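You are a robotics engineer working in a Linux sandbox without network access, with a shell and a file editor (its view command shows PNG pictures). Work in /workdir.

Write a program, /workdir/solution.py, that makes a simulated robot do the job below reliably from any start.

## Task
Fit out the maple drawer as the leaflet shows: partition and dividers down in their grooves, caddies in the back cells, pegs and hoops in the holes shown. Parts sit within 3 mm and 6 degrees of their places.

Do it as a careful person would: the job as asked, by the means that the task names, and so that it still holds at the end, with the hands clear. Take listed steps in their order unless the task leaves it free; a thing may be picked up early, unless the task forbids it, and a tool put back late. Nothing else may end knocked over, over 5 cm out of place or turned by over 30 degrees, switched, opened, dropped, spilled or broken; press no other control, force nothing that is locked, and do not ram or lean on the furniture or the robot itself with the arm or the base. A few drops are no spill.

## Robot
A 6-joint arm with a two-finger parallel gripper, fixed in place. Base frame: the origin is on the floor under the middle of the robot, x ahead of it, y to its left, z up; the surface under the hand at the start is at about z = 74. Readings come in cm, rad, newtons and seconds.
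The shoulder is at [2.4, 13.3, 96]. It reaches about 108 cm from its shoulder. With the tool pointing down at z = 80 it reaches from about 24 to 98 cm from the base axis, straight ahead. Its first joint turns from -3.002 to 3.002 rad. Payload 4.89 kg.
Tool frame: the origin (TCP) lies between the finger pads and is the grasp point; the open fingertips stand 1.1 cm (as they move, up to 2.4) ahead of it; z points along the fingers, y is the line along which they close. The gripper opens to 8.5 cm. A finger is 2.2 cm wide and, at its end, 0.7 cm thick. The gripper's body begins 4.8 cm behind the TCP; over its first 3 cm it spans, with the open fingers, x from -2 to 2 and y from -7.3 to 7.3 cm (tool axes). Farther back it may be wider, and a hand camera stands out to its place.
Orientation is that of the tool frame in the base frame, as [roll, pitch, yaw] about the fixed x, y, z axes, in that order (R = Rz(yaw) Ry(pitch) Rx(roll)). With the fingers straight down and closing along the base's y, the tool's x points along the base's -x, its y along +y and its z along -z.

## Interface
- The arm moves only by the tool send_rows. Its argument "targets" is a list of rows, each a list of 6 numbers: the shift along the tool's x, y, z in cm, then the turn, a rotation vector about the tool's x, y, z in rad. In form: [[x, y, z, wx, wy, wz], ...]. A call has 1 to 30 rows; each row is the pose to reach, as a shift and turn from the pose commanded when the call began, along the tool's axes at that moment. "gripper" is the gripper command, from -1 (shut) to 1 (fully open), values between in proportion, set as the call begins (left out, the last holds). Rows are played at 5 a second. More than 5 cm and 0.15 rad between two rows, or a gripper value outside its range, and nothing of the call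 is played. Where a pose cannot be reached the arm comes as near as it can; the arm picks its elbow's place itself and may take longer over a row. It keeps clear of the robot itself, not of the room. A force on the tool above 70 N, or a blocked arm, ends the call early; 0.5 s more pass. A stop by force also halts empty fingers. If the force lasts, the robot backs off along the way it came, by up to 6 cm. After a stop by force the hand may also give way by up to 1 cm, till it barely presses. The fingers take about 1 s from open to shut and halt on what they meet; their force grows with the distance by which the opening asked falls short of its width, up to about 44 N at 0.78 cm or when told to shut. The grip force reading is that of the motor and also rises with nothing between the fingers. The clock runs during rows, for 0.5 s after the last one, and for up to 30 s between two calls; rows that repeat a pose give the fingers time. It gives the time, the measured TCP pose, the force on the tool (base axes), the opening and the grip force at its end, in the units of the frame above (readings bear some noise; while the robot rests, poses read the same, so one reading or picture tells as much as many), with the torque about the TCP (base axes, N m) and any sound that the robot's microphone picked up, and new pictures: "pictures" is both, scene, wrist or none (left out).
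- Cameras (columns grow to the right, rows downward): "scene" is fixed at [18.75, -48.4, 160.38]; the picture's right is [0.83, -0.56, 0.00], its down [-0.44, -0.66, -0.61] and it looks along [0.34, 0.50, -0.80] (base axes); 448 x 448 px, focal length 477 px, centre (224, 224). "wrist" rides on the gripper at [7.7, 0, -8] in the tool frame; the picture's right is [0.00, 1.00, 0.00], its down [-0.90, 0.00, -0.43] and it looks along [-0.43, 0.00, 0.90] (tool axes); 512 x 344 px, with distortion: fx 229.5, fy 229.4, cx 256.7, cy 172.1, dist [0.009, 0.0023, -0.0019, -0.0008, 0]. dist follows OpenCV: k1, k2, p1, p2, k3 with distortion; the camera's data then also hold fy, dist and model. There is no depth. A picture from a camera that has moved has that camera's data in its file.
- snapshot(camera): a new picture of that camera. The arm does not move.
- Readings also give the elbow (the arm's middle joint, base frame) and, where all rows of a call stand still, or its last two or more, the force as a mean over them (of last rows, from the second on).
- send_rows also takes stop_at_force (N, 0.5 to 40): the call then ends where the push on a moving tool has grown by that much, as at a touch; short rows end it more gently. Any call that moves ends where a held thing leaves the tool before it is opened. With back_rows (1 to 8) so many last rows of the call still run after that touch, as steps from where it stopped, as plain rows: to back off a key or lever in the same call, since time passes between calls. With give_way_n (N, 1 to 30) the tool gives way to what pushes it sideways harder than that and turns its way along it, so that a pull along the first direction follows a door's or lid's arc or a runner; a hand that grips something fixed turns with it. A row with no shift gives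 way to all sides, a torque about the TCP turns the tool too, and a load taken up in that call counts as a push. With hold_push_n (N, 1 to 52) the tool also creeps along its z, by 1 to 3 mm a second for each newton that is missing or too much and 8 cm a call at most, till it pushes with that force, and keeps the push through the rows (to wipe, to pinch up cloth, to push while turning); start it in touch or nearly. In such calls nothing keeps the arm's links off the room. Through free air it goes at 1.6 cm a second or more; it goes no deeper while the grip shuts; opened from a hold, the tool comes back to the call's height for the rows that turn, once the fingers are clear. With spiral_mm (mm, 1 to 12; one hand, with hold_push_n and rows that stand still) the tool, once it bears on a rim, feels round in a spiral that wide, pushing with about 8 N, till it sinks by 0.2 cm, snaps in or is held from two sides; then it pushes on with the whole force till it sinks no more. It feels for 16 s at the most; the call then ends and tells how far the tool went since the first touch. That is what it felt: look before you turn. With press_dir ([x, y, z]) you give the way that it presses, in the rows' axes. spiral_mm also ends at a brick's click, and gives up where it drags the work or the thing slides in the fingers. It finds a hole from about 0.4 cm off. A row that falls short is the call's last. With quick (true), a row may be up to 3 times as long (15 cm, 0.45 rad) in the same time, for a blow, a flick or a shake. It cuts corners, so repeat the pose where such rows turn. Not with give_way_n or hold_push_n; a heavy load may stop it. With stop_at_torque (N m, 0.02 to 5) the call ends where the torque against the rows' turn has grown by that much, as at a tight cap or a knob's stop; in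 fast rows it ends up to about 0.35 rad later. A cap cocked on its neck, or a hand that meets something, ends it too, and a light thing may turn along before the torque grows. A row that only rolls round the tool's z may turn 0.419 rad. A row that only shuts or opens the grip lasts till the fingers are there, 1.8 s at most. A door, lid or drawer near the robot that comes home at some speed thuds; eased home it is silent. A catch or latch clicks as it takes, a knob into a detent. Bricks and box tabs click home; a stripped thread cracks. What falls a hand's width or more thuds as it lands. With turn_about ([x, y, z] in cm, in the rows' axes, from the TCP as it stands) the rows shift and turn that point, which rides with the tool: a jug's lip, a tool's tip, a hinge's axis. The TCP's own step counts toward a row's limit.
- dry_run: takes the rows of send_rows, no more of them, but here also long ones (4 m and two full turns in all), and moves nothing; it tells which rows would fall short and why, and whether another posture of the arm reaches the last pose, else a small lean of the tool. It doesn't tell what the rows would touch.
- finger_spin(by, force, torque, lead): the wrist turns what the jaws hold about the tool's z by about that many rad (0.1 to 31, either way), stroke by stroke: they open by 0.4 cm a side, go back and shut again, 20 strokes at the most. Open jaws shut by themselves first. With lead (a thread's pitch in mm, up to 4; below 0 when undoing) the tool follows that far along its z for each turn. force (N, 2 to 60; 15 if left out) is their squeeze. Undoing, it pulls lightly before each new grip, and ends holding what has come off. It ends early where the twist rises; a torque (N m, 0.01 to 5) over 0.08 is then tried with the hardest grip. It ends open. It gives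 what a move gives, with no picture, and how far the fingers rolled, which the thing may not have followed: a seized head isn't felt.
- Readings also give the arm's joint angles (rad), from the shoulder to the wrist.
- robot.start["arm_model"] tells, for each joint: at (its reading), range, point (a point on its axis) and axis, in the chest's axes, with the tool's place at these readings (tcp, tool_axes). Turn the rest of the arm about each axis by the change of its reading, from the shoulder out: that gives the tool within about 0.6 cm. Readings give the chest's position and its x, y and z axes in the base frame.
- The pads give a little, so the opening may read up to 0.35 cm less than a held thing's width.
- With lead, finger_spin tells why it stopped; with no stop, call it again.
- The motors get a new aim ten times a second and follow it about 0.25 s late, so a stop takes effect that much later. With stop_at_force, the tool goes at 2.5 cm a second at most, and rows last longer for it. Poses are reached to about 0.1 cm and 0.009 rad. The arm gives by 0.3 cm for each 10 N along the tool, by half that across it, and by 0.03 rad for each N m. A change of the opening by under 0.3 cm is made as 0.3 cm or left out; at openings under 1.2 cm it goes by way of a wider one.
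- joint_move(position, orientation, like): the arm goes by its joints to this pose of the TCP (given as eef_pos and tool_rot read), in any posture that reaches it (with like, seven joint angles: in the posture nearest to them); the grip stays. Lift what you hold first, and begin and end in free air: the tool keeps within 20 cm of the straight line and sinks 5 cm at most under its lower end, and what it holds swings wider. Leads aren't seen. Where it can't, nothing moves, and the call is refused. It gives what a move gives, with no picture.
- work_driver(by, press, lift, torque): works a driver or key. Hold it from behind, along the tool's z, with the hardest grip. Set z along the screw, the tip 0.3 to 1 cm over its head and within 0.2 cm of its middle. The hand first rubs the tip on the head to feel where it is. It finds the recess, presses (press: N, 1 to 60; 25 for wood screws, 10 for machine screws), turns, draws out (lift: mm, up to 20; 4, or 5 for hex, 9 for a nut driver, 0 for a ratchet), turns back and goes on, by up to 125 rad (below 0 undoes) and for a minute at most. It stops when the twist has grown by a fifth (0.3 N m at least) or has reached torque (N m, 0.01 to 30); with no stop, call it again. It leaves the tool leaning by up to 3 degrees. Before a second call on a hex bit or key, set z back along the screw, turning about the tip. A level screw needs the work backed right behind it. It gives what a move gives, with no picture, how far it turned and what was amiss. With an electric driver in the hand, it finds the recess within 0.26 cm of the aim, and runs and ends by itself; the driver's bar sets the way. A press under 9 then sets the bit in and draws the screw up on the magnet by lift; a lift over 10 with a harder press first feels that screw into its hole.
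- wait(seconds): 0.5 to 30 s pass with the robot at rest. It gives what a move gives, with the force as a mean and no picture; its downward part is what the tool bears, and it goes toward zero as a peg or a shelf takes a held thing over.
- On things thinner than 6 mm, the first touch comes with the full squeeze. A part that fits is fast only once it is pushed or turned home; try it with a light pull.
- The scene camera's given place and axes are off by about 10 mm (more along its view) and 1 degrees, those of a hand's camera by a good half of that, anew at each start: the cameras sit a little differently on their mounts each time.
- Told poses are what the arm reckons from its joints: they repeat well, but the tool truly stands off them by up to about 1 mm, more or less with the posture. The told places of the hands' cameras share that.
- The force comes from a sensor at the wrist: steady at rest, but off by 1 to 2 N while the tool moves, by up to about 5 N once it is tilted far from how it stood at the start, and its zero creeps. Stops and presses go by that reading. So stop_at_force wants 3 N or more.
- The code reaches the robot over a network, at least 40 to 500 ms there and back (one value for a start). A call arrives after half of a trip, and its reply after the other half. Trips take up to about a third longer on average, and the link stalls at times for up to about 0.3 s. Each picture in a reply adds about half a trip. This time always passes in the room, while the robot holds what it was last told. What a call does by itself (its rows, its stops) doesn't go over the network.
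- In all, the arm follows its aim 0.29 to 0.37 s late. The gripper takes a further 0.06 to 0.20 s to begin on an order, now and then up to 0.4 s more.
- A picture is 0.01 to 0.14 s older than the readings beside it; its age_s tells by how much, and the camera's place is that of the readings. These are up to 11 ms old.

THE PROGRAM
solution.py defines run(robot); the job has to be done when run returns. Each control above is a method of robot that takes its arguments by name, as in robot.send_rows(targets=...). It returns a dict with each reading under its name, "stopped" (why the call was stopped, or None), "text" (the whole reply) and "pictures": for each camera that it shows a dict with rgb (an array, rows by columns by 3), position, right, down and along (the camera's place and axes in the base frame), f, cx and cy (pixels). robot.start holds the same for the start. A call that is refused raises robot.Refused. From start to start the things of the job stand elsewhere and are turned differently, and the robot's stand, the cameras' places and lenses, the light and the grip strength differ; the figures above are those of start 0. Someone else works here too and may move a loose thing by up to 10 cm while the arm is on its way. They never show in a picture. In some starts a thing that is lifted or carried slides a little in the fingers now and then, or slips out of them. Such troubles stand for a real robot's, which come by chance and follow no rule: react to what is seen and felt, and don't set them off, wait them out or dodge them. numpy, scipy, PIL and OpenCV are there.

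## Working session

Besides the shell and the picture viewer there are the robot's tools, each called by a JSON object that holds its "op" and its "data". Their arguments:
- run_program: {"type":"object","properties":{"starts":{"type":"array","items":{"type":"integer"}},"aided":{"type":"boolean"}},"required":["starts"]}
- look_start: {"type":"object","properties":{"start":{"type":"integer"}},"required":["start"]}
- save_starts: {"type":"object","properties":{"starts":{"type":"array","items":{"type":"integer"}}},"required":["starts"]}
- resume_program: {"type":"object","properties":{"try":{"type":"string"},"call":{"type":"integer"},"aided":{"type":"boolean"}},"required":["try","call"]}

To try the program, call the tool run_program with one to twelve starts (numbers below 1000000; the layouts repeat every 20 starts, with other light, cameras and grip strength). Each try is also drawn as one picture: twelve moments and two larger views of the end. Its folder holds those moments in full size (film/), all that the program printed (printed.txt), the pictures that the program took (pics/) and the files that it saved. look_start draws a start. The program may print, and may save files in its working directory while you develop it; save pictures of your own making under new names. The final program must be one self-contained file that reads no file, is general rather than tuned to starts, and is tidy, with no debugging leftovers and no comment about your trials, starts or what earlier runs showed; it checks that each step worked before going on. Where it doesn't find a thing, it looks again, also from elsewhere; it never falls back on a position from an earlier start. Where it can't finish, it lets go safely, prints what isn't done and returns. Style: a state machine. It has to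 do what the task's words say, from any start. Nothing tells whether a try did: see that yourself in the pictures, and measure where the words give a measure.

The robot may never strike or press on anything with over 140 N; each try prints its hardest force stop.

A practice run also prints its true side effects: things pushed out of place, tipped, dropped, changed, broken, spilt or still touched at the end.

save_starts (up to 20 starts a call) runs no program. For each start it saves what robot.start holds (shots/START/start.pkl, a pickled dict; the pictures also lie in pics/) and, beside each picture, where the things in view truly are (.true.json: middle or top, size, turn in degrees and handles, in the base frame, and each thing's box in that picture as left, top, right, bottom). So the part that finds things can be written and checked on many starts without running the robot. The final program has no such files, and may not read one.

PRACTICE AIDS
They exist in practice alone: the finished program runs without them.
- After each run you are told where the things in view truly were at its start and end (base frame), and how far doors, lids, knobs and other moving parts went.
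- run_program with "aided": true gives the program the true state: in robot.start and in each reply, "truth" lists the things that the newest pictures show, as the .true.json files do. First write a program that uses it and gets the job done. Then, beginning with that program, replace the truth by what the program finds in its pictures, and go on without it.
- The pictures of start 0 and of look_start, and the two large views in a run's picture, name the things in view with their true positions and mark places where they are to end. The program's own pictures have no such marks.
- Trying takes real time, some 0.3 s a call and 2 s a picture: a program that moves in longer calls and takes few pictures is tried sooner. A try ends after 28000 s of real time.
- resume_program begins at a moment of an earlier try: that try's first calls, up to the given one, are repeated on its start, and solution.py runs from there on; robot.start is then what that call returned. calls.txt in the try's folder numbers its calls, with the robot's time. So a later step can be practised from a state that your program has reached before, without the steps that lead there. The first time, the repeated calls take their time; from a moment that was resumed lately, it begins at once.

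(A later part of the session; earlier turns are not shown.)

View /workdir/dev/m_a.png

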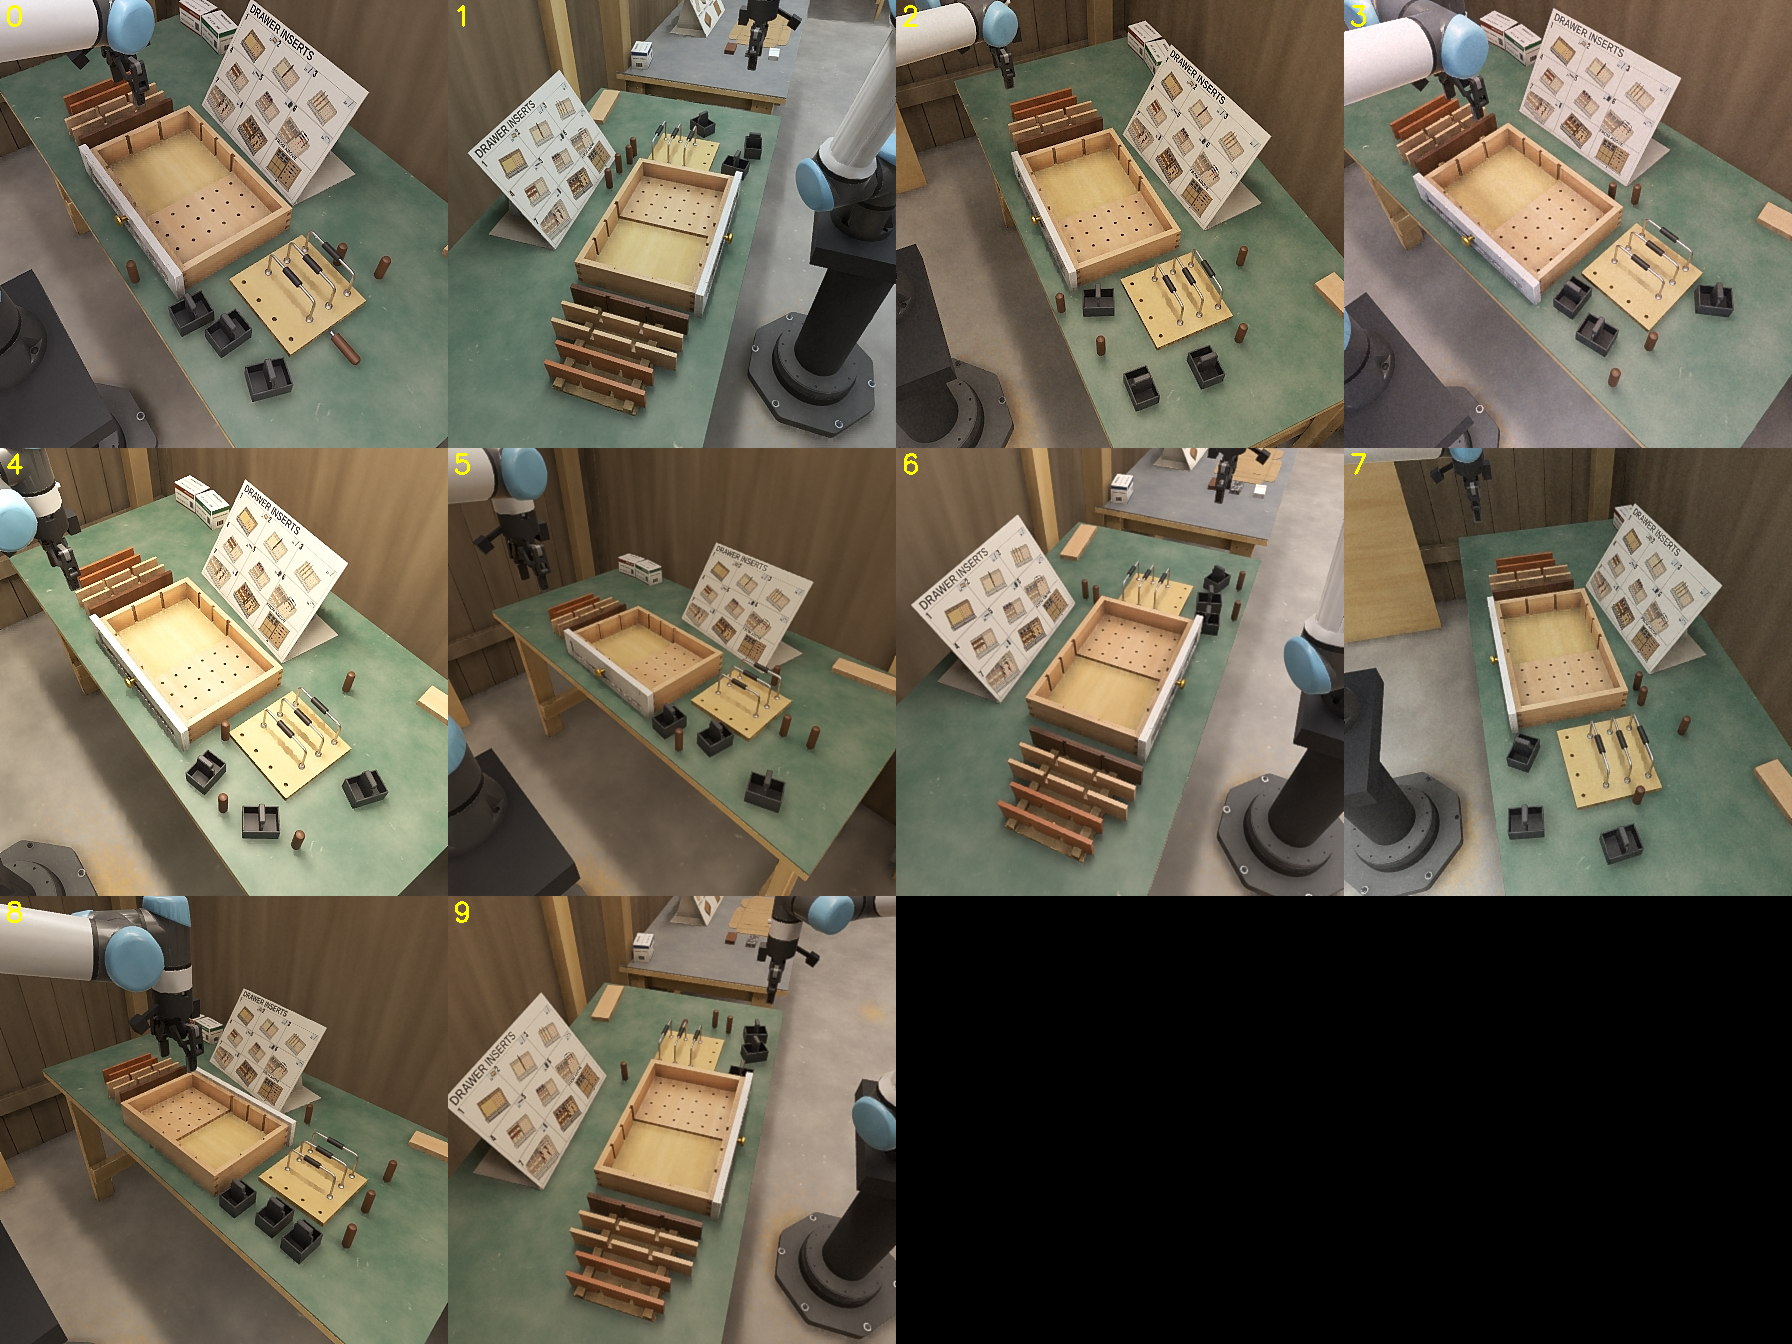

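View /workdir/dev/m_b.png

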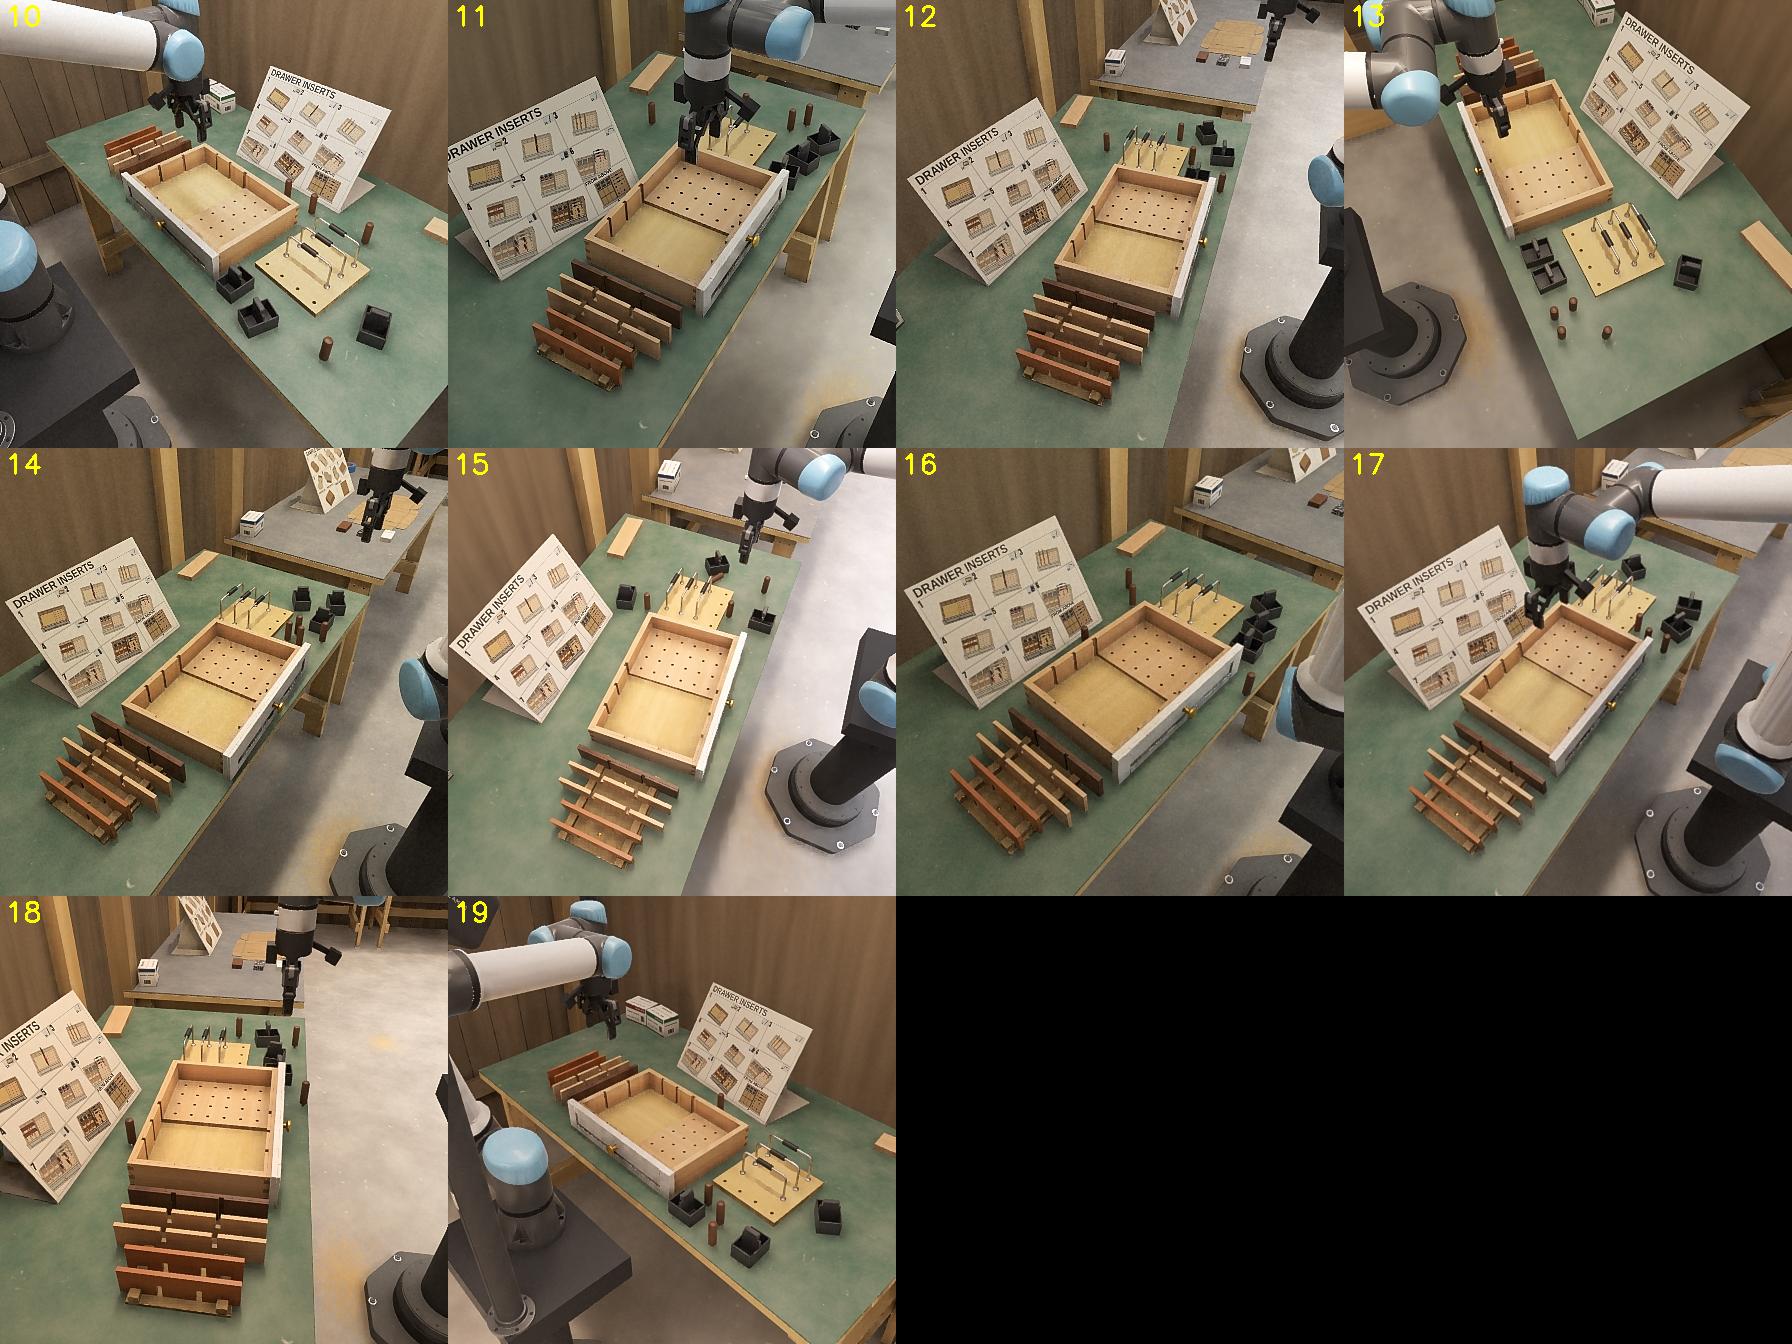

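View /workdir/dev/w_a.png

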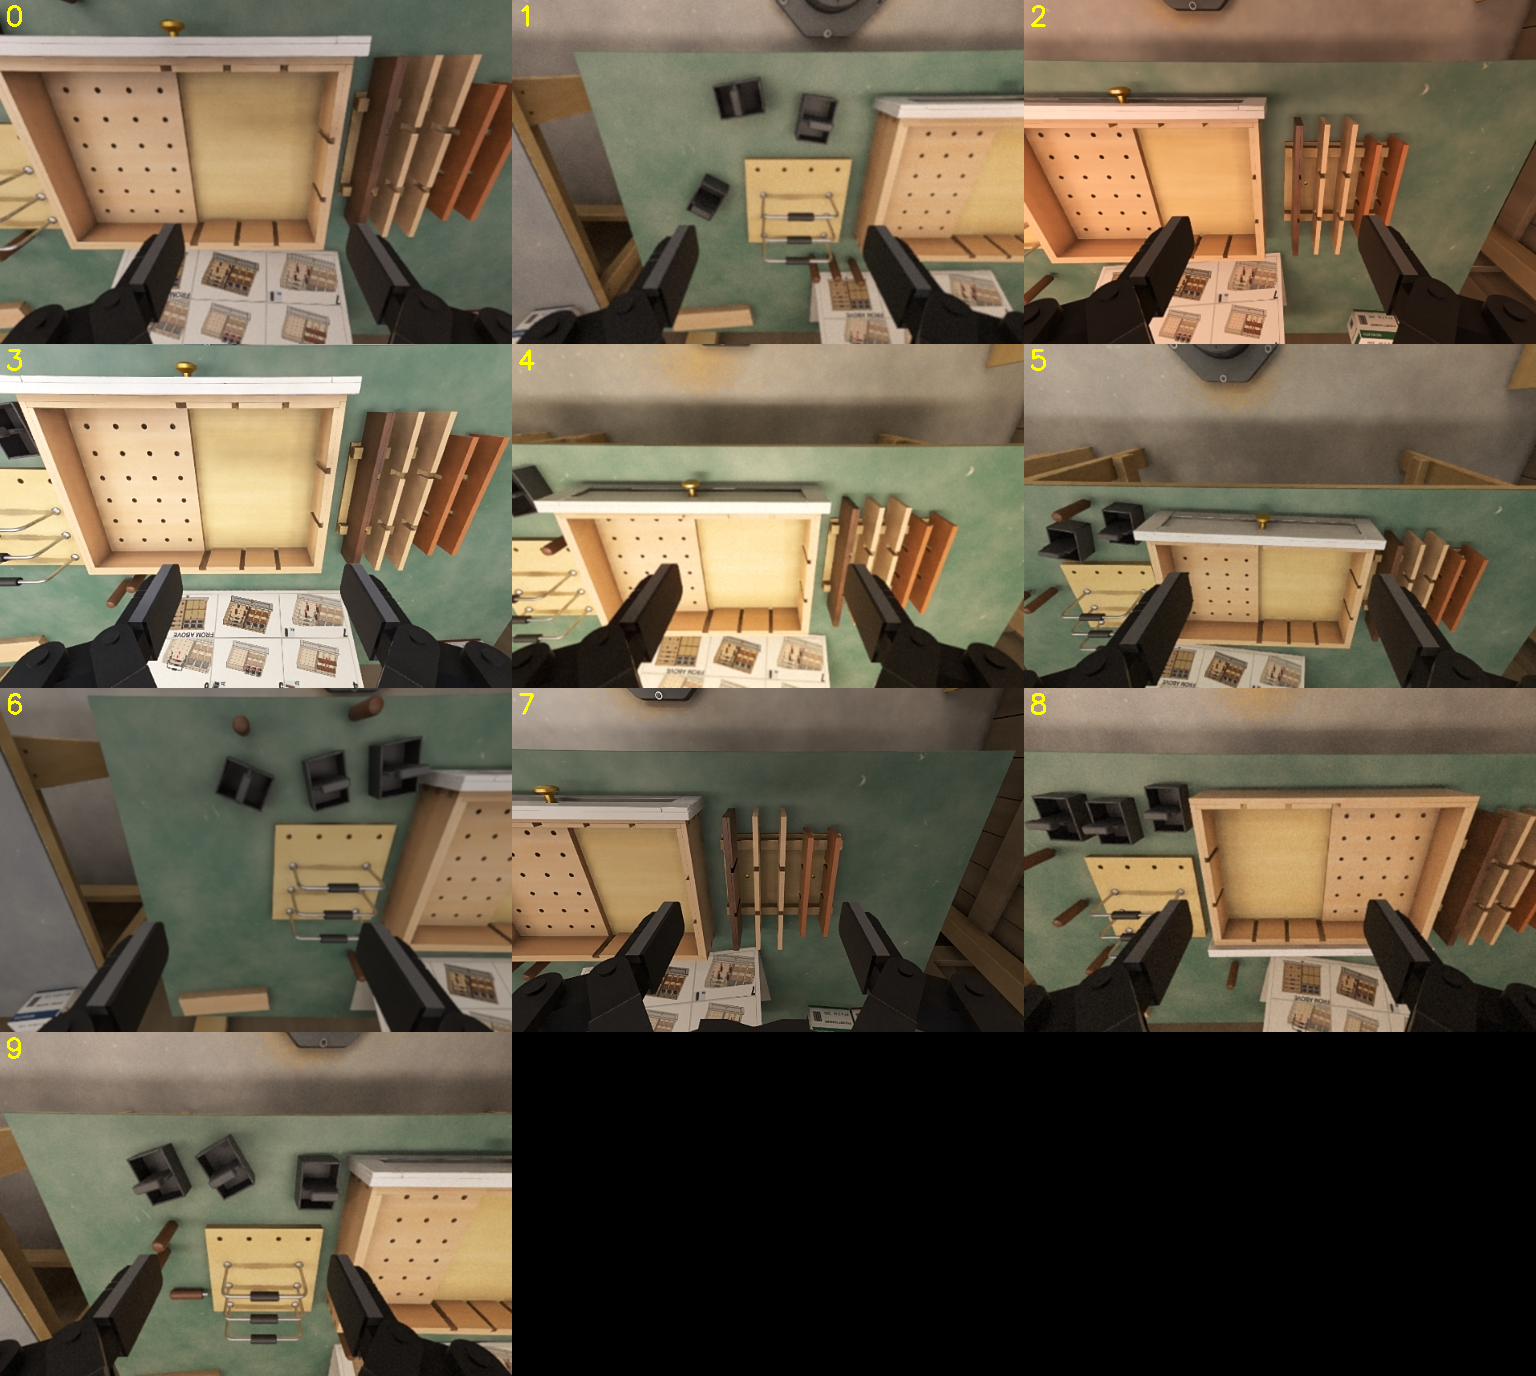

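```bash
cd /workdir; cat > dev/base.py <<'E'
import numpy as np, cv2, pickle, json
from scipy.spatial.transform import Rotation as Rot
def Rof(rpy): return Rot.from_euler('xyz', rpy).as_matrix()
DOWN=np.array([[-1.,0,0],[0,1,0],[0,0,-1]])
def Rz(a): return Rot.from_rotvec([0,0,a]).as_matrix()
def Ry(a): return Rot.from_rotvec([0,a,0]).as_matrix()
def Rx(a): return Rot.from_rotvec([a,0,0]).as_matrix()
class Arm:
    def __init__(s,robot):
        s.r=robot; s.last=robot.start; s.p=np.array(s.last['eef_pos']); s.R=Rof(s.last['tool_rot']); s.n=0; s.log=[]
    def go(s,p,R=None,step=4.0,hold=2,**kw):
        p=np.array(p,float); R=s.R if R is None else R
        d=s.R.T@(p-s.p); w=Rot.from_matrix(s.R.T@R).as_rotvec()
        n=int(max(1,np.ceil(np.linalg.norm(d)/step),np.ceil(np.linalg.norm(w)/0.14)))
        assert n+hold<=30
        rows=[list(np.r_[d,w]*min(1,(i+1)/n)) for i in range(n+hold)]
        s.last=s.r.send_rows(targets=[[float(v) for v in r] for r in rows],**kw)
        if s.last['stopped']:
            s.p=np.array(s.last['eef_pos']); s.R=Rof(s.last['tool_rot'])
        else: s.p,s.R=p,R
        print('go',np.round(p,2),'->',s.last['eef_pos'],s.last['tool_rot'],'F',s.last['wrist_force'],'T',s.last['wrist_torque'],'w',s.last['width'],s.last['gripper_force'],s.last['stopped'],s.last['clock'])
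        if s.last.get('pictures'): s.log.append(s.last)
        return s.last
    def save(s): pickle.dump(s.log,open('log.pkl','wb'))
def cam_at(c,R):
    return np.array(c,float)-R@np.array([7.7,0,-8])
E
cat dev/base.py > solution.py; cat >> solution.py <<'E'
def run(robot):
    a=Arm(robot)
    print(robot.start.keys())
    print(robot.start.get('truth'))
    a.go([48,15,115],DOWN,pictures='both')
    print(a.last['text'])
    R=Ry(-0.45)@DOWN
    a.go(cam_at([55,15,112],R),R,pictures='both')
    a.go(cam_at([60,15,106],R),R,pictures='both')
    for y in (25,15,5):
        a.go(cam_at([68,y,108],R),R,pictures='wrist')
    for y in (5,15,25):
        a.go(cam_at([64,y,99],R),R,pictures='wrist')
    a.go([55,15,110],DOWN)
    a.save()
E
```

```text
(no output)
```

{"op": "run_program", "data": {"starts": [0], "aided": true}}

```text
start 0: the program ran to its end; ended at 22 s after 10 calls; force stops 0; side effects: none; picture: runs/003_start0/film.png
truly, at the start (base frame, cm): maple drawer box middle [51.6, 15.0, 78.3], turned -90.0 degrees; grooved partition middle [52.5, 41.1, 77.8], turned 0.0 degrees; long divider middle [52.5, 45.3, 77.6], turned 0.0 degrees; cross divider middle [52.5, 53.7, 77.6], turned 0.0 degrees; long divider middle [52.5, 49.5, 77.6], turned 0.0 degrees; cross divider middle [52.5, 57.9, 77.6], turned 0.0 degrees; plate peg middle [32.7, 2.1, 77.7], turned -155.0 degrees; plate peg middle [74.6, -26.0, 77.7], turned 91.0 degrees; plate peg middle [69.8, -18.7, 77.7], turned -12.0 degrees; plate peg middle [57.9, -33.3, 75.0], turned -1.0 degrees; lid hoop middle [56.0, -19.0, 79.1], turned -90.0 degrees; lid hoop middle [61.0, -19.0, 79.1], turned -90.0 degrees; lid hoop middle [66.0, -19.0, 79.1], turned -90.0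 degrees; lift-out caddy middle [37.9, -11.5, 77.7], turned -95.0 degrees; lift-out caddy middle [41.4, -18.9, 77.7], turned -89.0 degrees; lift-out caddy middle [42.2, -30.1, 77.7], turned -111.0 degrees
truly, at the end (base frame, cm): maple drawer box middle [51.6, 15.0, 78.3], turned -90.0 degrees; grooved partition middle [52.5, 41.1, 77.8], turned 0.0 degrees; long divider middle [52.5, 45.3, 77.6], turned 0.0 degrees; cross divider middle [52.5, 53.7, 77.6], turned 0.0 degrees; long divider middle [52.5, 49.5, 77.6], turned 0.0 degrees; cross divider middle [52.5, 57.9, 77.6], turned 0.0 degrees; plate peg middle [32.7, 2.1, 77.7], turned -155.0 degrees; plate peg middle [74.6, -26.0, 77.7], turned 91.0 degrees; plate peg middle [69.8, -18.7, 77.7], turned -12.0 degrees; plate peg middle [57.9, -33.3, 75.0], turned -1.0 degrees; lid hoop middle [56.0, -19.0, 79.1], turned -90.0 degrees; lid hoop middle [61.0, -19.0, 79.1], turned -90.0 degrees; lid hoop middle [66.0, -19.0, 79.1], turned -90.0 degrees; lift-out caddy middle [37.9, -11.5, 77.7], turned -95.0 degrees; lift-out caddy middle [41.4, -18.9, 77.7], turned -89.0 degrees; lift-out caddy middle [42.2, -30.1, 77.7], turned -111.0 degrees
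, 'tilt': 0, 'foot_top_z': [74.6, 83.5]}, {'name': 'lid hoop', 'centre': [61.0, -19.0, 79.1], 'size': [14.4, 1.5, 8.9], 'yaw': -90.0, 'tilt': 0, 'foot_top_z': [74.6, 83.5]}, {'name': 'lid hoop', 'centre': [66.0, -19.0, 79.1], 'size': [14.4, 1.5, 8.9], 'yaw': -90.0, 'tilt': 0, 'foot_top_z': [74.6, 83.5]}, {'name': 'lift-out caddy', 'centre': [37.9, -11.5, 77.7], 'size': [5.3, 7.3, 7.4], 'yaw': -95.0, 'tilt': 0, 'foot_top_z': [74.0, 81.4]}, {'name': 'lift-out caddy', 'centre': [41.4, -18.9, 77.7], 'size': [5.3, 7.3, 7.4], 'yaw': -89.0, 'tilt': 0, 'foot_top_z': [74.0, 81.4]}, {'name': 'lift-out caddy', 'centre': [42.2, -30.1, 77.7], 'size': [5.3, 7.3, 7.4], 'yaw': -111.0, 'tilt': 0, 'foot_top_z': [74.0, 81.4]}]
go [ 48.  15. 115.] -> [47.96, 15.0, 114.99] [-3.142, 0.0, -3.141] F [-0.1, 0.5, -0.3] T [-0.07, 0.0, 0.01] w 8.53 0.0 None 2.2
clock: 2.2
eef_pos: [47.96, 15.0, 114.99]
tool_rot: [-3.142, 0.0, -3.141]
wrist_force: [-0.1, 0.5, -0.3]
mean force: [-0.6, -0.03, -0.08]
wrist_torque: [-0.07, 0.0, 0.01]
width: 8.53
gripper_force: 0.0
joint angles: [0.038, -0.157, 0.0, 1.696, 1.539, 1.571, 0.038]
elbow: [-0.7, 0.4, 137.99]
joints allow a turn about the tool's z of: [2.967, -2.967]
chest position: [-0.01, 0.01, 96.02]
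chest axes: [[1.0, 0.0, 0.0], [0.0, 1.0, 0.0], [0.0, 0.0, 1.0]]
go [ 65.41  15.   108.15] -> [65.37, 15.05, 108.14] [3.141, 0.448, -3.141] F [1.1, 1.0, -1.3] T [-0.11, 0.07, -0.07] w 8.53 0.1 None 4.7
go [ 70.41  15.   102.15] -> [70.44, 15.01, 102.12] [3.142, 0.45, -3.141] F [1.3, 0.7, -1.2] T [-0.08, 0.1, -0.04] w 8.53 0.0 None 6.7
go [ 78.41  25.   104.15] -> [78.42, 25.04, 104.14] [3.142, 0.45, -3.141] F [1.4, 0.2, -1.4] T [-0.02, 0.09, -0.03] w 8.53 0.0 None 9.1
go [ 78.41  15.   104.15] -> [78.37, 15.02, 104.16] [3.142, 0.45, -3.141] F [1.2, 1.2, -1.0] T [-0.14, 0.1, -0.09] w 8.53 0.1 None 11.2
go [ 78.41   5.   104.15] -> [78.42, 4.99, 104.15] [3.142, 0.45, -3.141] F [1.2, 1.7, -1.1] T [-0.19, 0.1, -0.11] w 8.53 0.1 None 13.2
go [74.41  5.   95.15] -> [74.41, 4.97, 95.13] [3.142, 0.45, -3.141] F [1.5, 1.0, -0.6] T [-0.1, 0.16, -0.07] w 8.53 0.1 None 15.2
go [74.41 15.   95.15] -> [74.43, 15.0, 95.14] [3.142, 0.45, -3.141] F [1.3, 0.3, -1.2] T [-0.02, 0.09, -0.01] w 8.53 0.0 None 17.3
go [74.41 25.   95.15] -> [74.4, 25.0, 95.11] [3.142, 0.45, -3.141] F [1.6, 0.3, -1.0] T [-0.01, 0.14, -0.03] w 8.53 0.1 None 19.3
go [ 55.  15. 110.] -> [54.98, 15.0, 110.0] [-3.14, 0.003, -3.141] F [-0.6, 0.3, -0.6] T [-0.02, -0.1, 0.0] w 8.53 0.1 None 22.2
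```

```bash
cd /workdir; ls -R runs/003_start0; cat runs/003_start0/calls.txt; python3 -c "
import pickle,cv2,numpy as np
L=pickle.load(open('runs/003_start0/log.pkl','rb'))
ims=[l['pictures']['wrist']['rgb'][::-1,::-1,::-1] for l in L]
cv2.imwrite('dev/t.png',np.vstack([np.hstack(ims[i:i+3]) for i in (0,3,6)]))
print(L[0].keys())
"
```

```text
runs/003_start0:
calls.txt
film
film.png
log.pkl
pics
printed.txt
solution.py

runs/003_start0/film:
00_0s.png
01_2s.png
02_2s.png
03_5s.png
04_5s.png
05_7s.png
06_7s.png
07_13s.png
08_13s.png
09_19s.png
10_19s.png
11_22s.png

runs/003_start0/pics:
000_scene.json
000_scene.png
000_wrist.json
000_wrist.png
001_scene.json
001_scene.png
001_wrist.json
001_wrist.png
002_scene.json
002_scene.png
002_wrist.json
002_wrist.png
003_scene.json
003_scene.png
003_wrist.json
003_wrist.png
004_wrist.json
004_wrist.png
005_wrist.json
005_wrist.png
006_wrist.json
006_wrist.png
008_wrist.json
008_wrist.png
009_wrist.json
009_wrist.png
010_wrist.json
010_wrist.png
1 2.2 s send_rows
2 4.7 s send_rows
3 6.7 s send_rows
4 9.1 s send_rows
5 11.2 s send_rows
6 13.2 s send_rows
7 15.2 s send_rows
8 17.3 s send_rows
9 19.3 s send_rows
10 22.2 s send_rows
dict_keys(['stopped', 'text', 'clock', 'eef_pos', 'tool_rot', 'wrist_force', 'mean force', 'wrist_torque', 'width', 'gripper_force', 'joint angles', 'elbow', "joints allow a turn about the tool's z of", 'chest position', 'chest axes', 'truth', 'pictures'])
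```

View /workdir/dev/t.png

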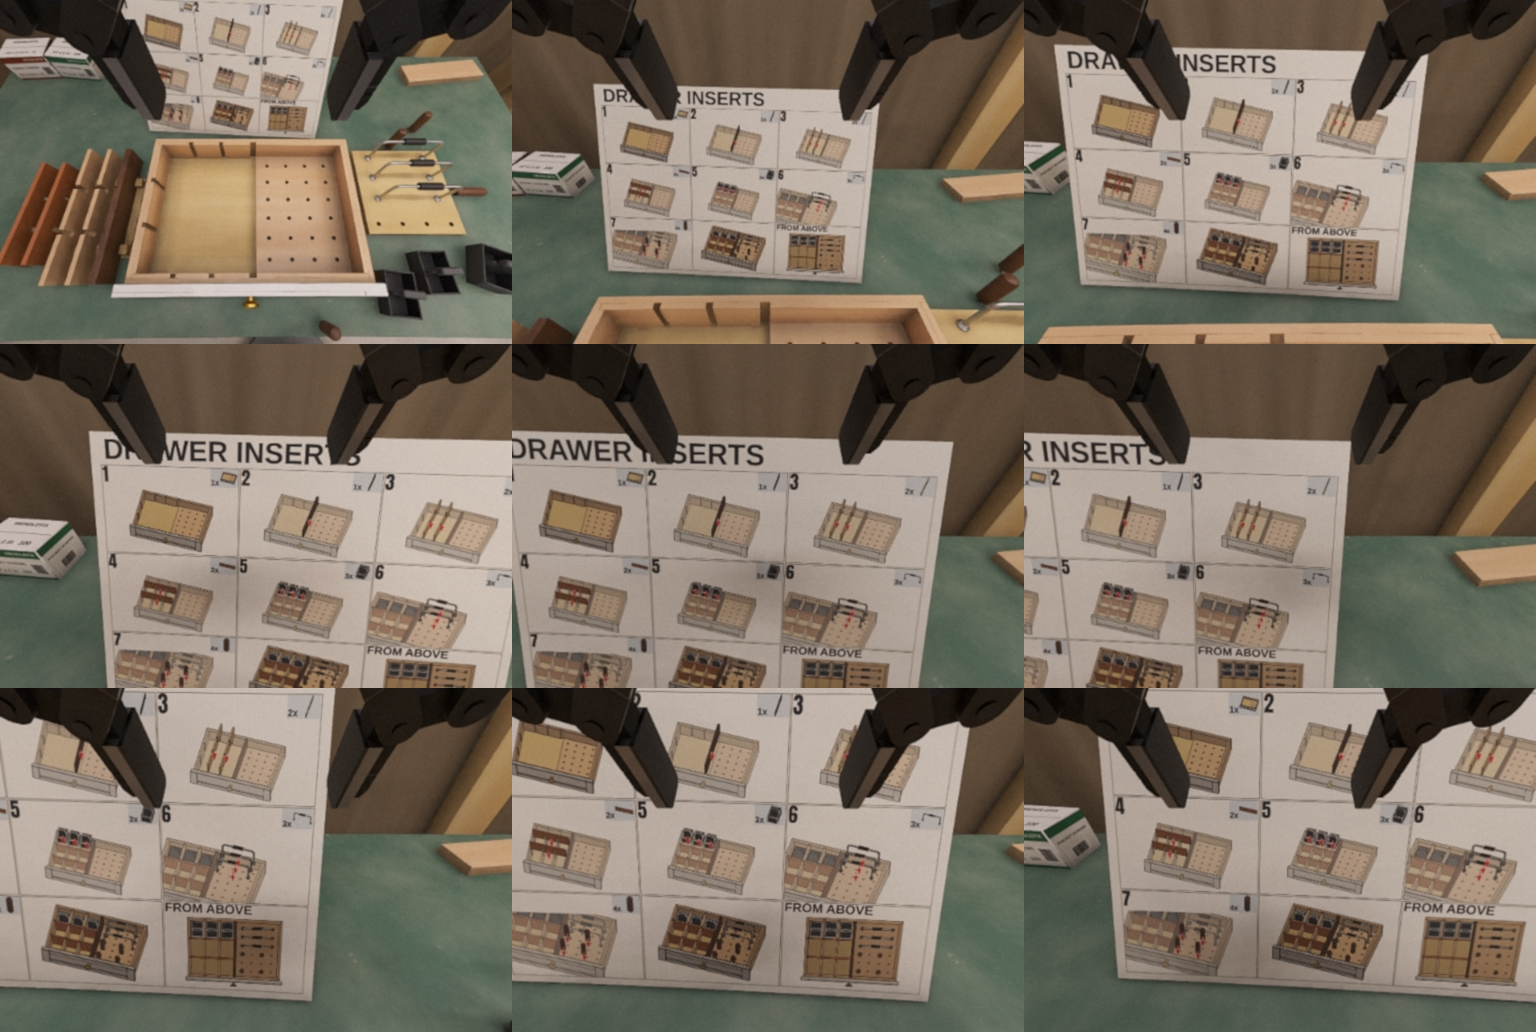

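View /workdir/runs/003_start0/film.png

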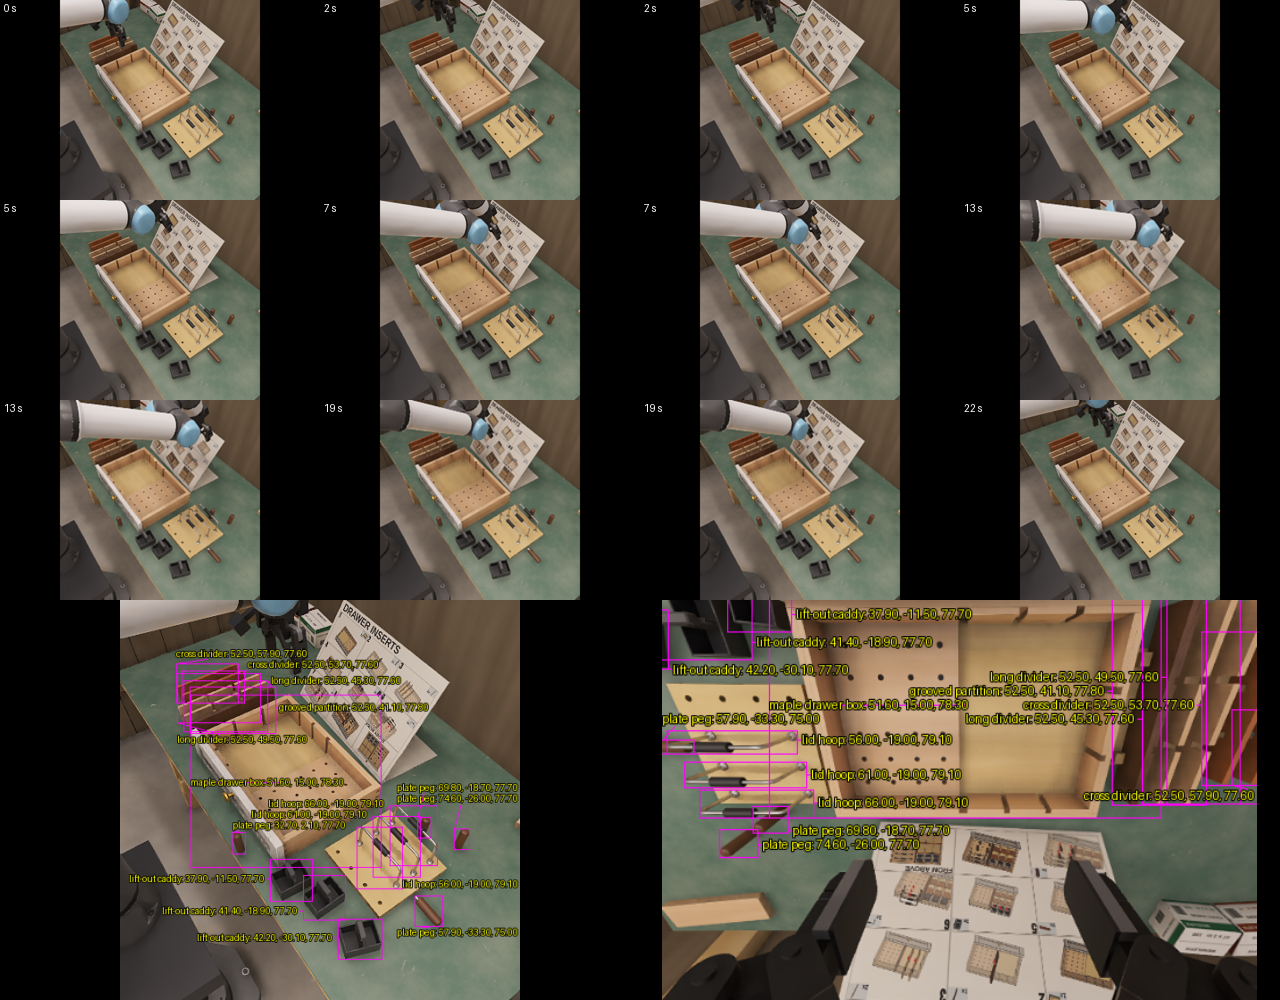

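```bash
cd /workdir; cat > dev/geo.py <<'E'
import numpy as np, cv2, pickle
def ray(pic,u,v):
    K=np.array([[pic['f'],0,pic['cx']],[0,pic.get('fy',pic['f']),pic['cy']],[0,0,1]])
    d=np.array(pic.get('dist',np.zeros(5)),float)
    x,y=cv2.undistortPoints(np.array([[[u,v]]],float),K,d)[0,0]
    r=x*pic['right']+y*pic['down']+pic['along']
    return np.array(pic['position']),r/np.linalg.norm(r)
def tri(obs):
    A=np.zeros((3,3));b=np.zeros(3)
    for pic,u,v in obs:
        o,r=ray(pic,u,v); P=np.eye(3)-np.outer(r,r); A+=P;b+=P@o
    return np.linalg.solve(A,b)
def onz(pic,u,v,z):
    o,r=ray(pic,u,v); return o+r*(z-o[2])/r[2]
E
python3 -c "
import sys; sys.path.insert(0,'dev')
from geo import *
L=pickle.load(open('runs/003_start0/log.pkl','rb'))
P=[l['pictures']['wrist'] for l in L]
def f(i,x,y): return (P[i],511-(x-512*(i%3)),343-(y-344*(i//3)))
print('BR',tri([f(6,312,1000),f(7,928,1000),f(2,1398,299),f(1,861,282)]))
print('BL',tri([f(8,1118,978),f(2,1080,285),f(1,608,270)]))
print('TL',tri([f(3,89,431),f(2,1054,45),f(1,594,84)]))
print('TR',tri([f(4,953,441),f(5,1352,441)]))
print('arrow',tri([f(6,234,985),f(7,849,985),f(8,1464,985)]))
"; python3 -c "
import pickle,cv2,numpy as np
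L=pickle.load(open('/workdir/runs/003_start0/log.pkl','rb'))
im=L[7]['pictures']['wrist']['rgb'][::-1,::-1,::-1]
cv2.imwrite('/workdir/dev/t.png',cv2.resize(im[100:320,:440],None,fx=3.5,fy=3.5,interpolation=cv2.INTER_CUBIC))
"
```

```text
BR [72.97212045 -0.50361035 74.3728529 ]
BL [74.62287313 41.10556128 75.11423736]
TL [ 89.50974847  40.3501737  100.64481815]
TR [ 88.2228891   -1.63385401 100.22745475]
arrow [73.92140118  6.95265108 75.24463031]
```

View /workdir/dev/t.png

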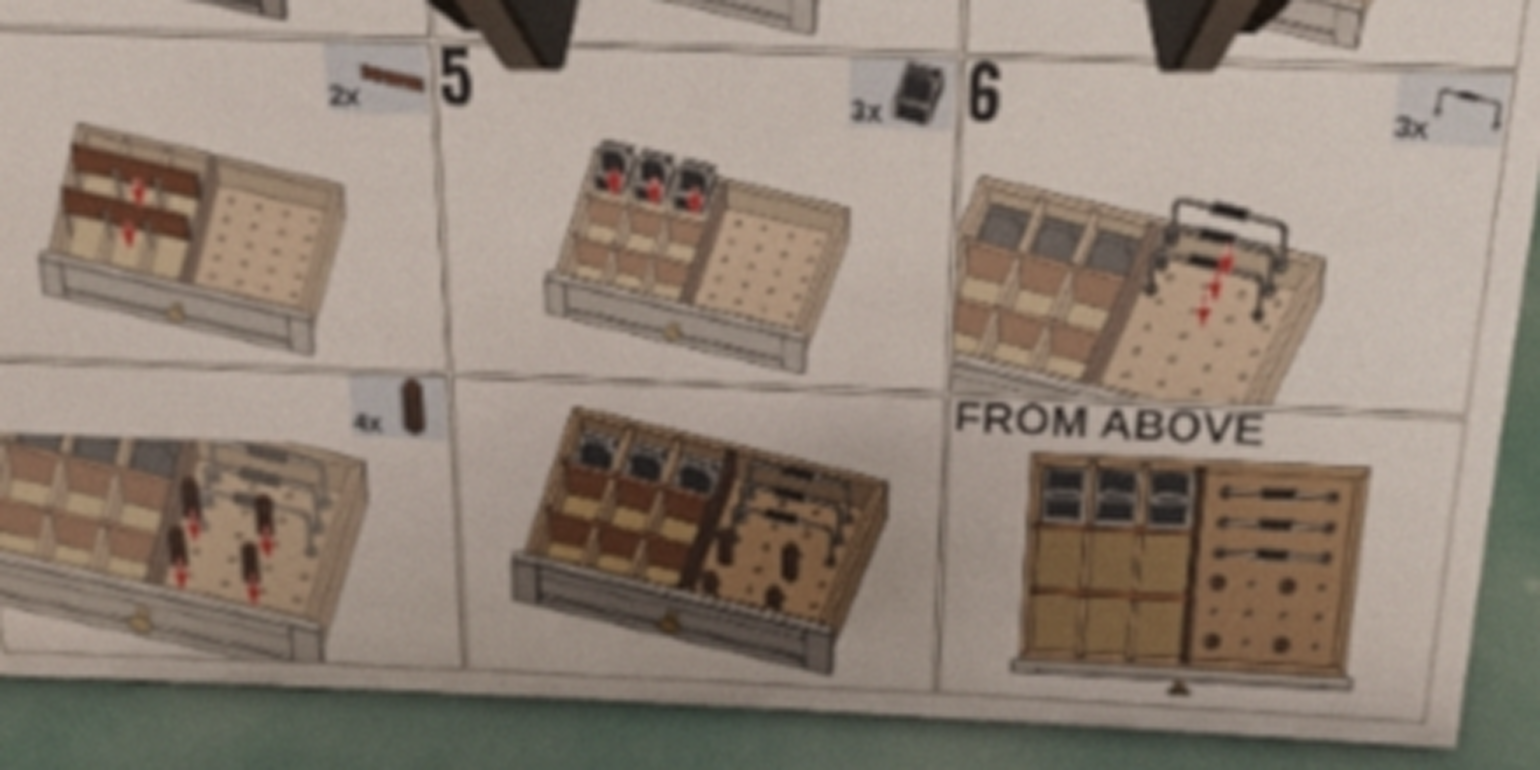

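```bash
cd /workdir; cat dev/base.py > solution.py; cat >> solution.py <<'E'
def view(a,target,dist,yaw,pitch):
    # pitch: tool pitch about y (0: tool down, .445: camera down)
    R=Rz(yaw)@Ry(pitch)@DOWN
    ax=R@np.array([-0.55,0,0.835])
    c=np.array(target)-dist*ax
    p=cam_at(c,R)
    h=max(p[2],a.p[2],97)
    a.go([a.p[0],a.p[1],h],hold=0)
    a.go([p[0],p[1],h],R,hold=0)
    a.go(p,R,pictures='wrist',hold=3)
def run(robot):
    a=Arm(robot)
    view(a,[52,5,76],24,0,0.445)      #0 pegboard
    view(a,[52,25,76],24,0,0.445)     #1 cells
    view(a,[65,22,79],17,0,0.0)       #2 back grooves
    view(a,[52,35,79],18,1.57,0.0)     #3 side grooves
    view(a,[52,45,79],22,1.57,0.1)     #4 rack from drawer side
    view(a,[52,49,79],22,0,0.445)     #5 rack top
    view(a,[52,55,78],19,-1.57,-0.3)     #6 rack from far side
    view(a,[52,45,79],20,-1.57,0.1)     #7 
    view(a,[58,-19,78],20,0,-0.2)     #8 hoops
    view(a,[61,-19,80],20,0,0.445)     #9 hoops
    view(a,[57.9,-33.3,75],15,0,0.3)     #10 lying peg
    view(a,[74.6,-26,76.5],15,0.5,-0.6)     #11 standing peg
    view(a,[42.2,-30.1,78],17,0,0.445)     #12 caddy
    view(a,[42.2,-30.1,78],17,1.2,-0.3)     #13 caddy
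    view(a,[42.2,-30.1,78],19,-0.3,0.0)     #14 caddy
    a.go([a.p[0],a.p[1],105])
    a.go([55,5,110],DOWN)
    R=Ry(-0.5)@DOWN
    a.go(cam_at([65,7,95],R),R,pictures='wrist')
    R=Ry(-0.35)@DOWN
    a.go(cam_at([66.5,7,90],R),R,pictures='wrist')
    a.go([55,5,110],DOWN)
    a.save()
E
cat > dev/show.py <<'E'
import pickle,cv2,numpy as np,sys
run=sys.argv[1]; idx=eval(sys.argv[2]); sc=float(sys.argv[3]) if len(sys.argv)>3 else 1; cols=int(sys.argv[4]) if len(sys.argv)>4 else 3
L=pickle.load(open(f'runs/{run}/log.pkl','rb'))
ims=[]
for i in idx:
    im=np.ascontiguousarray(L[i]['pictures']['wrist']['rgb'][:,:,::-1])
    im=cv2.resize(im,None,fx=sc,fy=sc,interpolation=cv2.INTER_CUBIC)
    cv2.putText(im,str(i),(5,25),0,0.8,(0,255,255),2); ims.append(im)
while len(ims)%cols: ims.append(ims[0]*0)
cv2.imwrite('dev/t.png',np.vstack([np.hstack(ims[i:i+cols]) for i in range(0,len(ims),cols)]))
E
```

```text
(no output)
```

{"op": "run_program", "data": {"starts": [0]}}

```text
start 0: the program ran to its end; ended at 110 s after 50 calls; force stops 0; side effects: none; picture: runs/004_start0/film.png
truly, at the start (base frame, cm): maple drawer box middle [51.6, 15.0, 78.3], turned -90.0 degrees; grooved partition middle [52.5, 41.1, 77.8], turned 0.0 degrees; long divider middle [52.5, 45.3, 77.6], turned 0.0 degrees; cross divider middle [52.5, 53.7, 77.6], turned 0.0 degrees; long divider middle [52.5, 49.5, 77.6], turned 0.0 degrees; cross divider middle [52.5, 57.9, 77.6], turned 0.0 degrees; plate peg middle [32.7, 2.1, 77.7], turned -155.0 degrees; plate peg middle [74.6, -26.0, 77.7], turned 91.0 degrees; plate peg middle [69.8, -18.7, 77.7], turned -12.0 degrees; plate peg middle [57.9, -33.3, 75.0], turned -1.0 degrees; lid hoop middle [56.0, -19.0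, 79.1], turned -90.0 degrees; lid hoop middle [61.0, -19.0, 79.1], turned -90.0 degrees; lid hoop middle [66.0, -19.0, 79.1], turned -90.0 degrees; lift-out caddy middle [37.9, -11.5, 77.7], turned -95.0 degrees; lift-out caddy middle [41.4, -18.9, 77.7], turned -89.0 degrees; lift-out caddy middle [42.2, -30.1, 77.7], turned -111.0 degrees
truly, at the end (base frame, cm): maple drawer box middle [51.6, 15.0, 78.3], turned -90.0 degrees; grooved partition middle [52.5, 41.1, 77.8], turned 0.0 degrees; long divider middle [52.5, 45.3, 77.6], turned 0.0 degrees; cross divider middle [52.5, 53.7, 77.6], turned 0.0 degrees; long divider middle [52.5, 49.5, 77.6], turned 0.0 degrees; cross divider middle [52.5, 57.9, 77.6], turned 0.0 degrees; plate peg middle [32.7, 2.1, 77.7], turned -155.0 degrees; plate peg middle [74.6, -26.0, 77.7], turned 91.0 degrees; plate peg middle [69.8, -18.7, 77.7], turned -12.0 degrees; plate peg middle [57.9, -33.3, 75.0], turned -1.0 degrees; lid hoop middle [56.0, -19.0, 79.1], turned -90.0 degrees; lid hoop middle [61.0, -19.0, 79.1], turned -90.0 degrees; lid hoop middle [66.0, -19.0, 79.1], turned -90.0 degrees; lift-out caddy middle [37.9, -11.5, 77.7], turned -95.0 degrees; lift-out caddy middle [41.4, -18.9, 77.7], turned -89.0 degrees; lift-out caddy middle [42.2, -30.1, 77.7], turned -111.0 degrees
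, 0.5] T [0.07, -0.21, -0.01] w 8.53 0.0 None 64.7
go [ 58.71 -33.3   79.49] -> [58.73, -33.36, 79.59] [-3.14, -0.302, 3.136] F [-1.4, -0.8, 0.5] T [0.1, -0.21, -0.02] w 8.53 0.2 None 68.0
go [ 58.71 -33.3   97.  ] -> [58.65, -33.26, 97.11] [-3.14, -0.3, 3.138] F [-1.4, -0.6, 0.0] T [0.08, -0.19, -0.03] w 8.53 0.0 None 70.0
go [ 71.96 -27.44  97.  ] -> [71.98, -27.45, 97.11] [-3.14, 0.599, -2.642] F [1.2, 2.0, -1.1] T [-0.2, 0.09, -0.08] w 8.53 0.1 None 72.5
go [ 71.96 -27.44  79.92] -> [71.94, -27.53, 80.61] [3.105, 0.59, -2.666] F [1.6, 0.7, 17.0] T [0.63, 1.22, -0.04] w 8.53 0.6 None 75.0
go [ 71.96 -27.44  97.  ] -> [71.97, -27.43, 97.03] [-3.14, 0.599, -2.646] F [2.1, 2.5, -1.2] T [-0.23, 0.2, -0.08] w 8.53 0.1 None 77.0
go [ 43.38 -30.1   97.  ] -> [43.38, -30.05, 97.01] [-3.14, -0.438, 3.138] F [-1.6, -1.0, 0.9] T [0.13, -0.27, -0.06] w 8.53 0.0 None 79.7
go [ 43.38 -30.1   84.3 ] -> [43.39, -30.11, 84.3] [-3.14, -0.442, 3.139] F [-1.5, -1.4, 0.7] T [0.16, -0.23, -0.08] w 8.53 0.1 None 82.0
go [ 43.38 -30.1   97.  ] -> [43.35, -30.07, 97.02] [3.141, -0.445, 3.141] F [-1.4, -1.7, -0.1] T [0.21, -0.18, -0.09] w 8.53 0.0 None 83.8
go [ 40.97 -33.28  97.  ] -> [41.0, -33.33, 97.09] [-3.138, 0.302, -1.941] F [0.3, 1.2, -0.1] T [-0.18, 0.07, 0.01] w 8.53 0.1 None 86.7
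go [ 40.97 -33.28  83.43] -> [40.97, -33.29, 83.51] [-3.14, 0.302, -1.943] F [0.2, 0.8, 0.4] T [-0.14, 0.06, 0.02] w 8.53 0.1 None 89.0
go [ 40.97 -33.28  97.  ] -> [40.97, -33.26, 97.05] [-3.138, 0.3, -1.942] F [0.3, 1.5, -0.5] T [-0.18, 0.06, -0.01] w 8.53 0.0 None 90.8
go [ 39.57 -29.29  97.  ] -> [39.57, -29.24, 97.02] [-3.138, 0.002, 2.84] F [-0.3, -0.4, 0.1] T [0.08, -0.05, 0.0] w 8.53 0.0 None 93.9
go [ 39.57 -29.29  85.86] -> [39.61, -29.29, 85.9] [-3.14, 0.002, 2.843] F [-0.4, 0.1, 0.3] T [0.0, -0.05, 0.0] w 8.53 0.0 None 96.0
go [ 39.57 -29.29 105.  ] -> [39.6, -29.25, 105.06] [-3.14, 0.002, 2.843] F [-0.3, 0.3, -0.2] T [-0.03, -0.06, 0.0] w 8.53 0.1 None 98.4
go [ 55.   5. 110.] -> [54.99, 4.98, 109.99] [-3.141, 0.001, -3.138] F [-0.2, -0.4, -0.1] T [0.07, -0.03, 0.0] w 8.53 0.1 None 101.7
go [75.59  7.   91.67] -> [75.61, 7.03, 91.66] [3.14, 0.499, -3.14] F [1.1, 0.9, -0.6] T [-0.09, 0.11, -0.06] w 8.53 0.0 None 104.4
go [76.48  7.   85.13] -> [76.47, 6.97, 85.15] [-3.14, 0.351, -3.138] F [1.5, 0.5, -0.4] T [-0.05, 0.19, -0.03] w 8.53 0.0 None 106.2
go [ 55.   5. 110.] -> [55.04, 4.97, 110.03] [-3.141, -0.002, -3.138] F [0.4, -0.3, 0.2] T [0.05, 0.05, 0.01] w 8.53 0.0 None 109.4
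```

```bash
cd /workdir; python3 dev/show.py 004_start0 "[0,1,2,3]" 1.9 2; cp dev/t.png dev/t1.png;  python3 dev/show.py 004_start0 "[4,5,6,7]" 1.9 2; cp dev/t.png dev/t2.png; python3 dev/show.py 004_start0 "[8,9,10,11]" 1.9 2; cp dev/t.png dev/t3.png; python3 dev/show.py 004_start0 "[12,13,14,16]" 1.9 2; cp dev/t.png dev/t4.png
```

```text
(no output)
```

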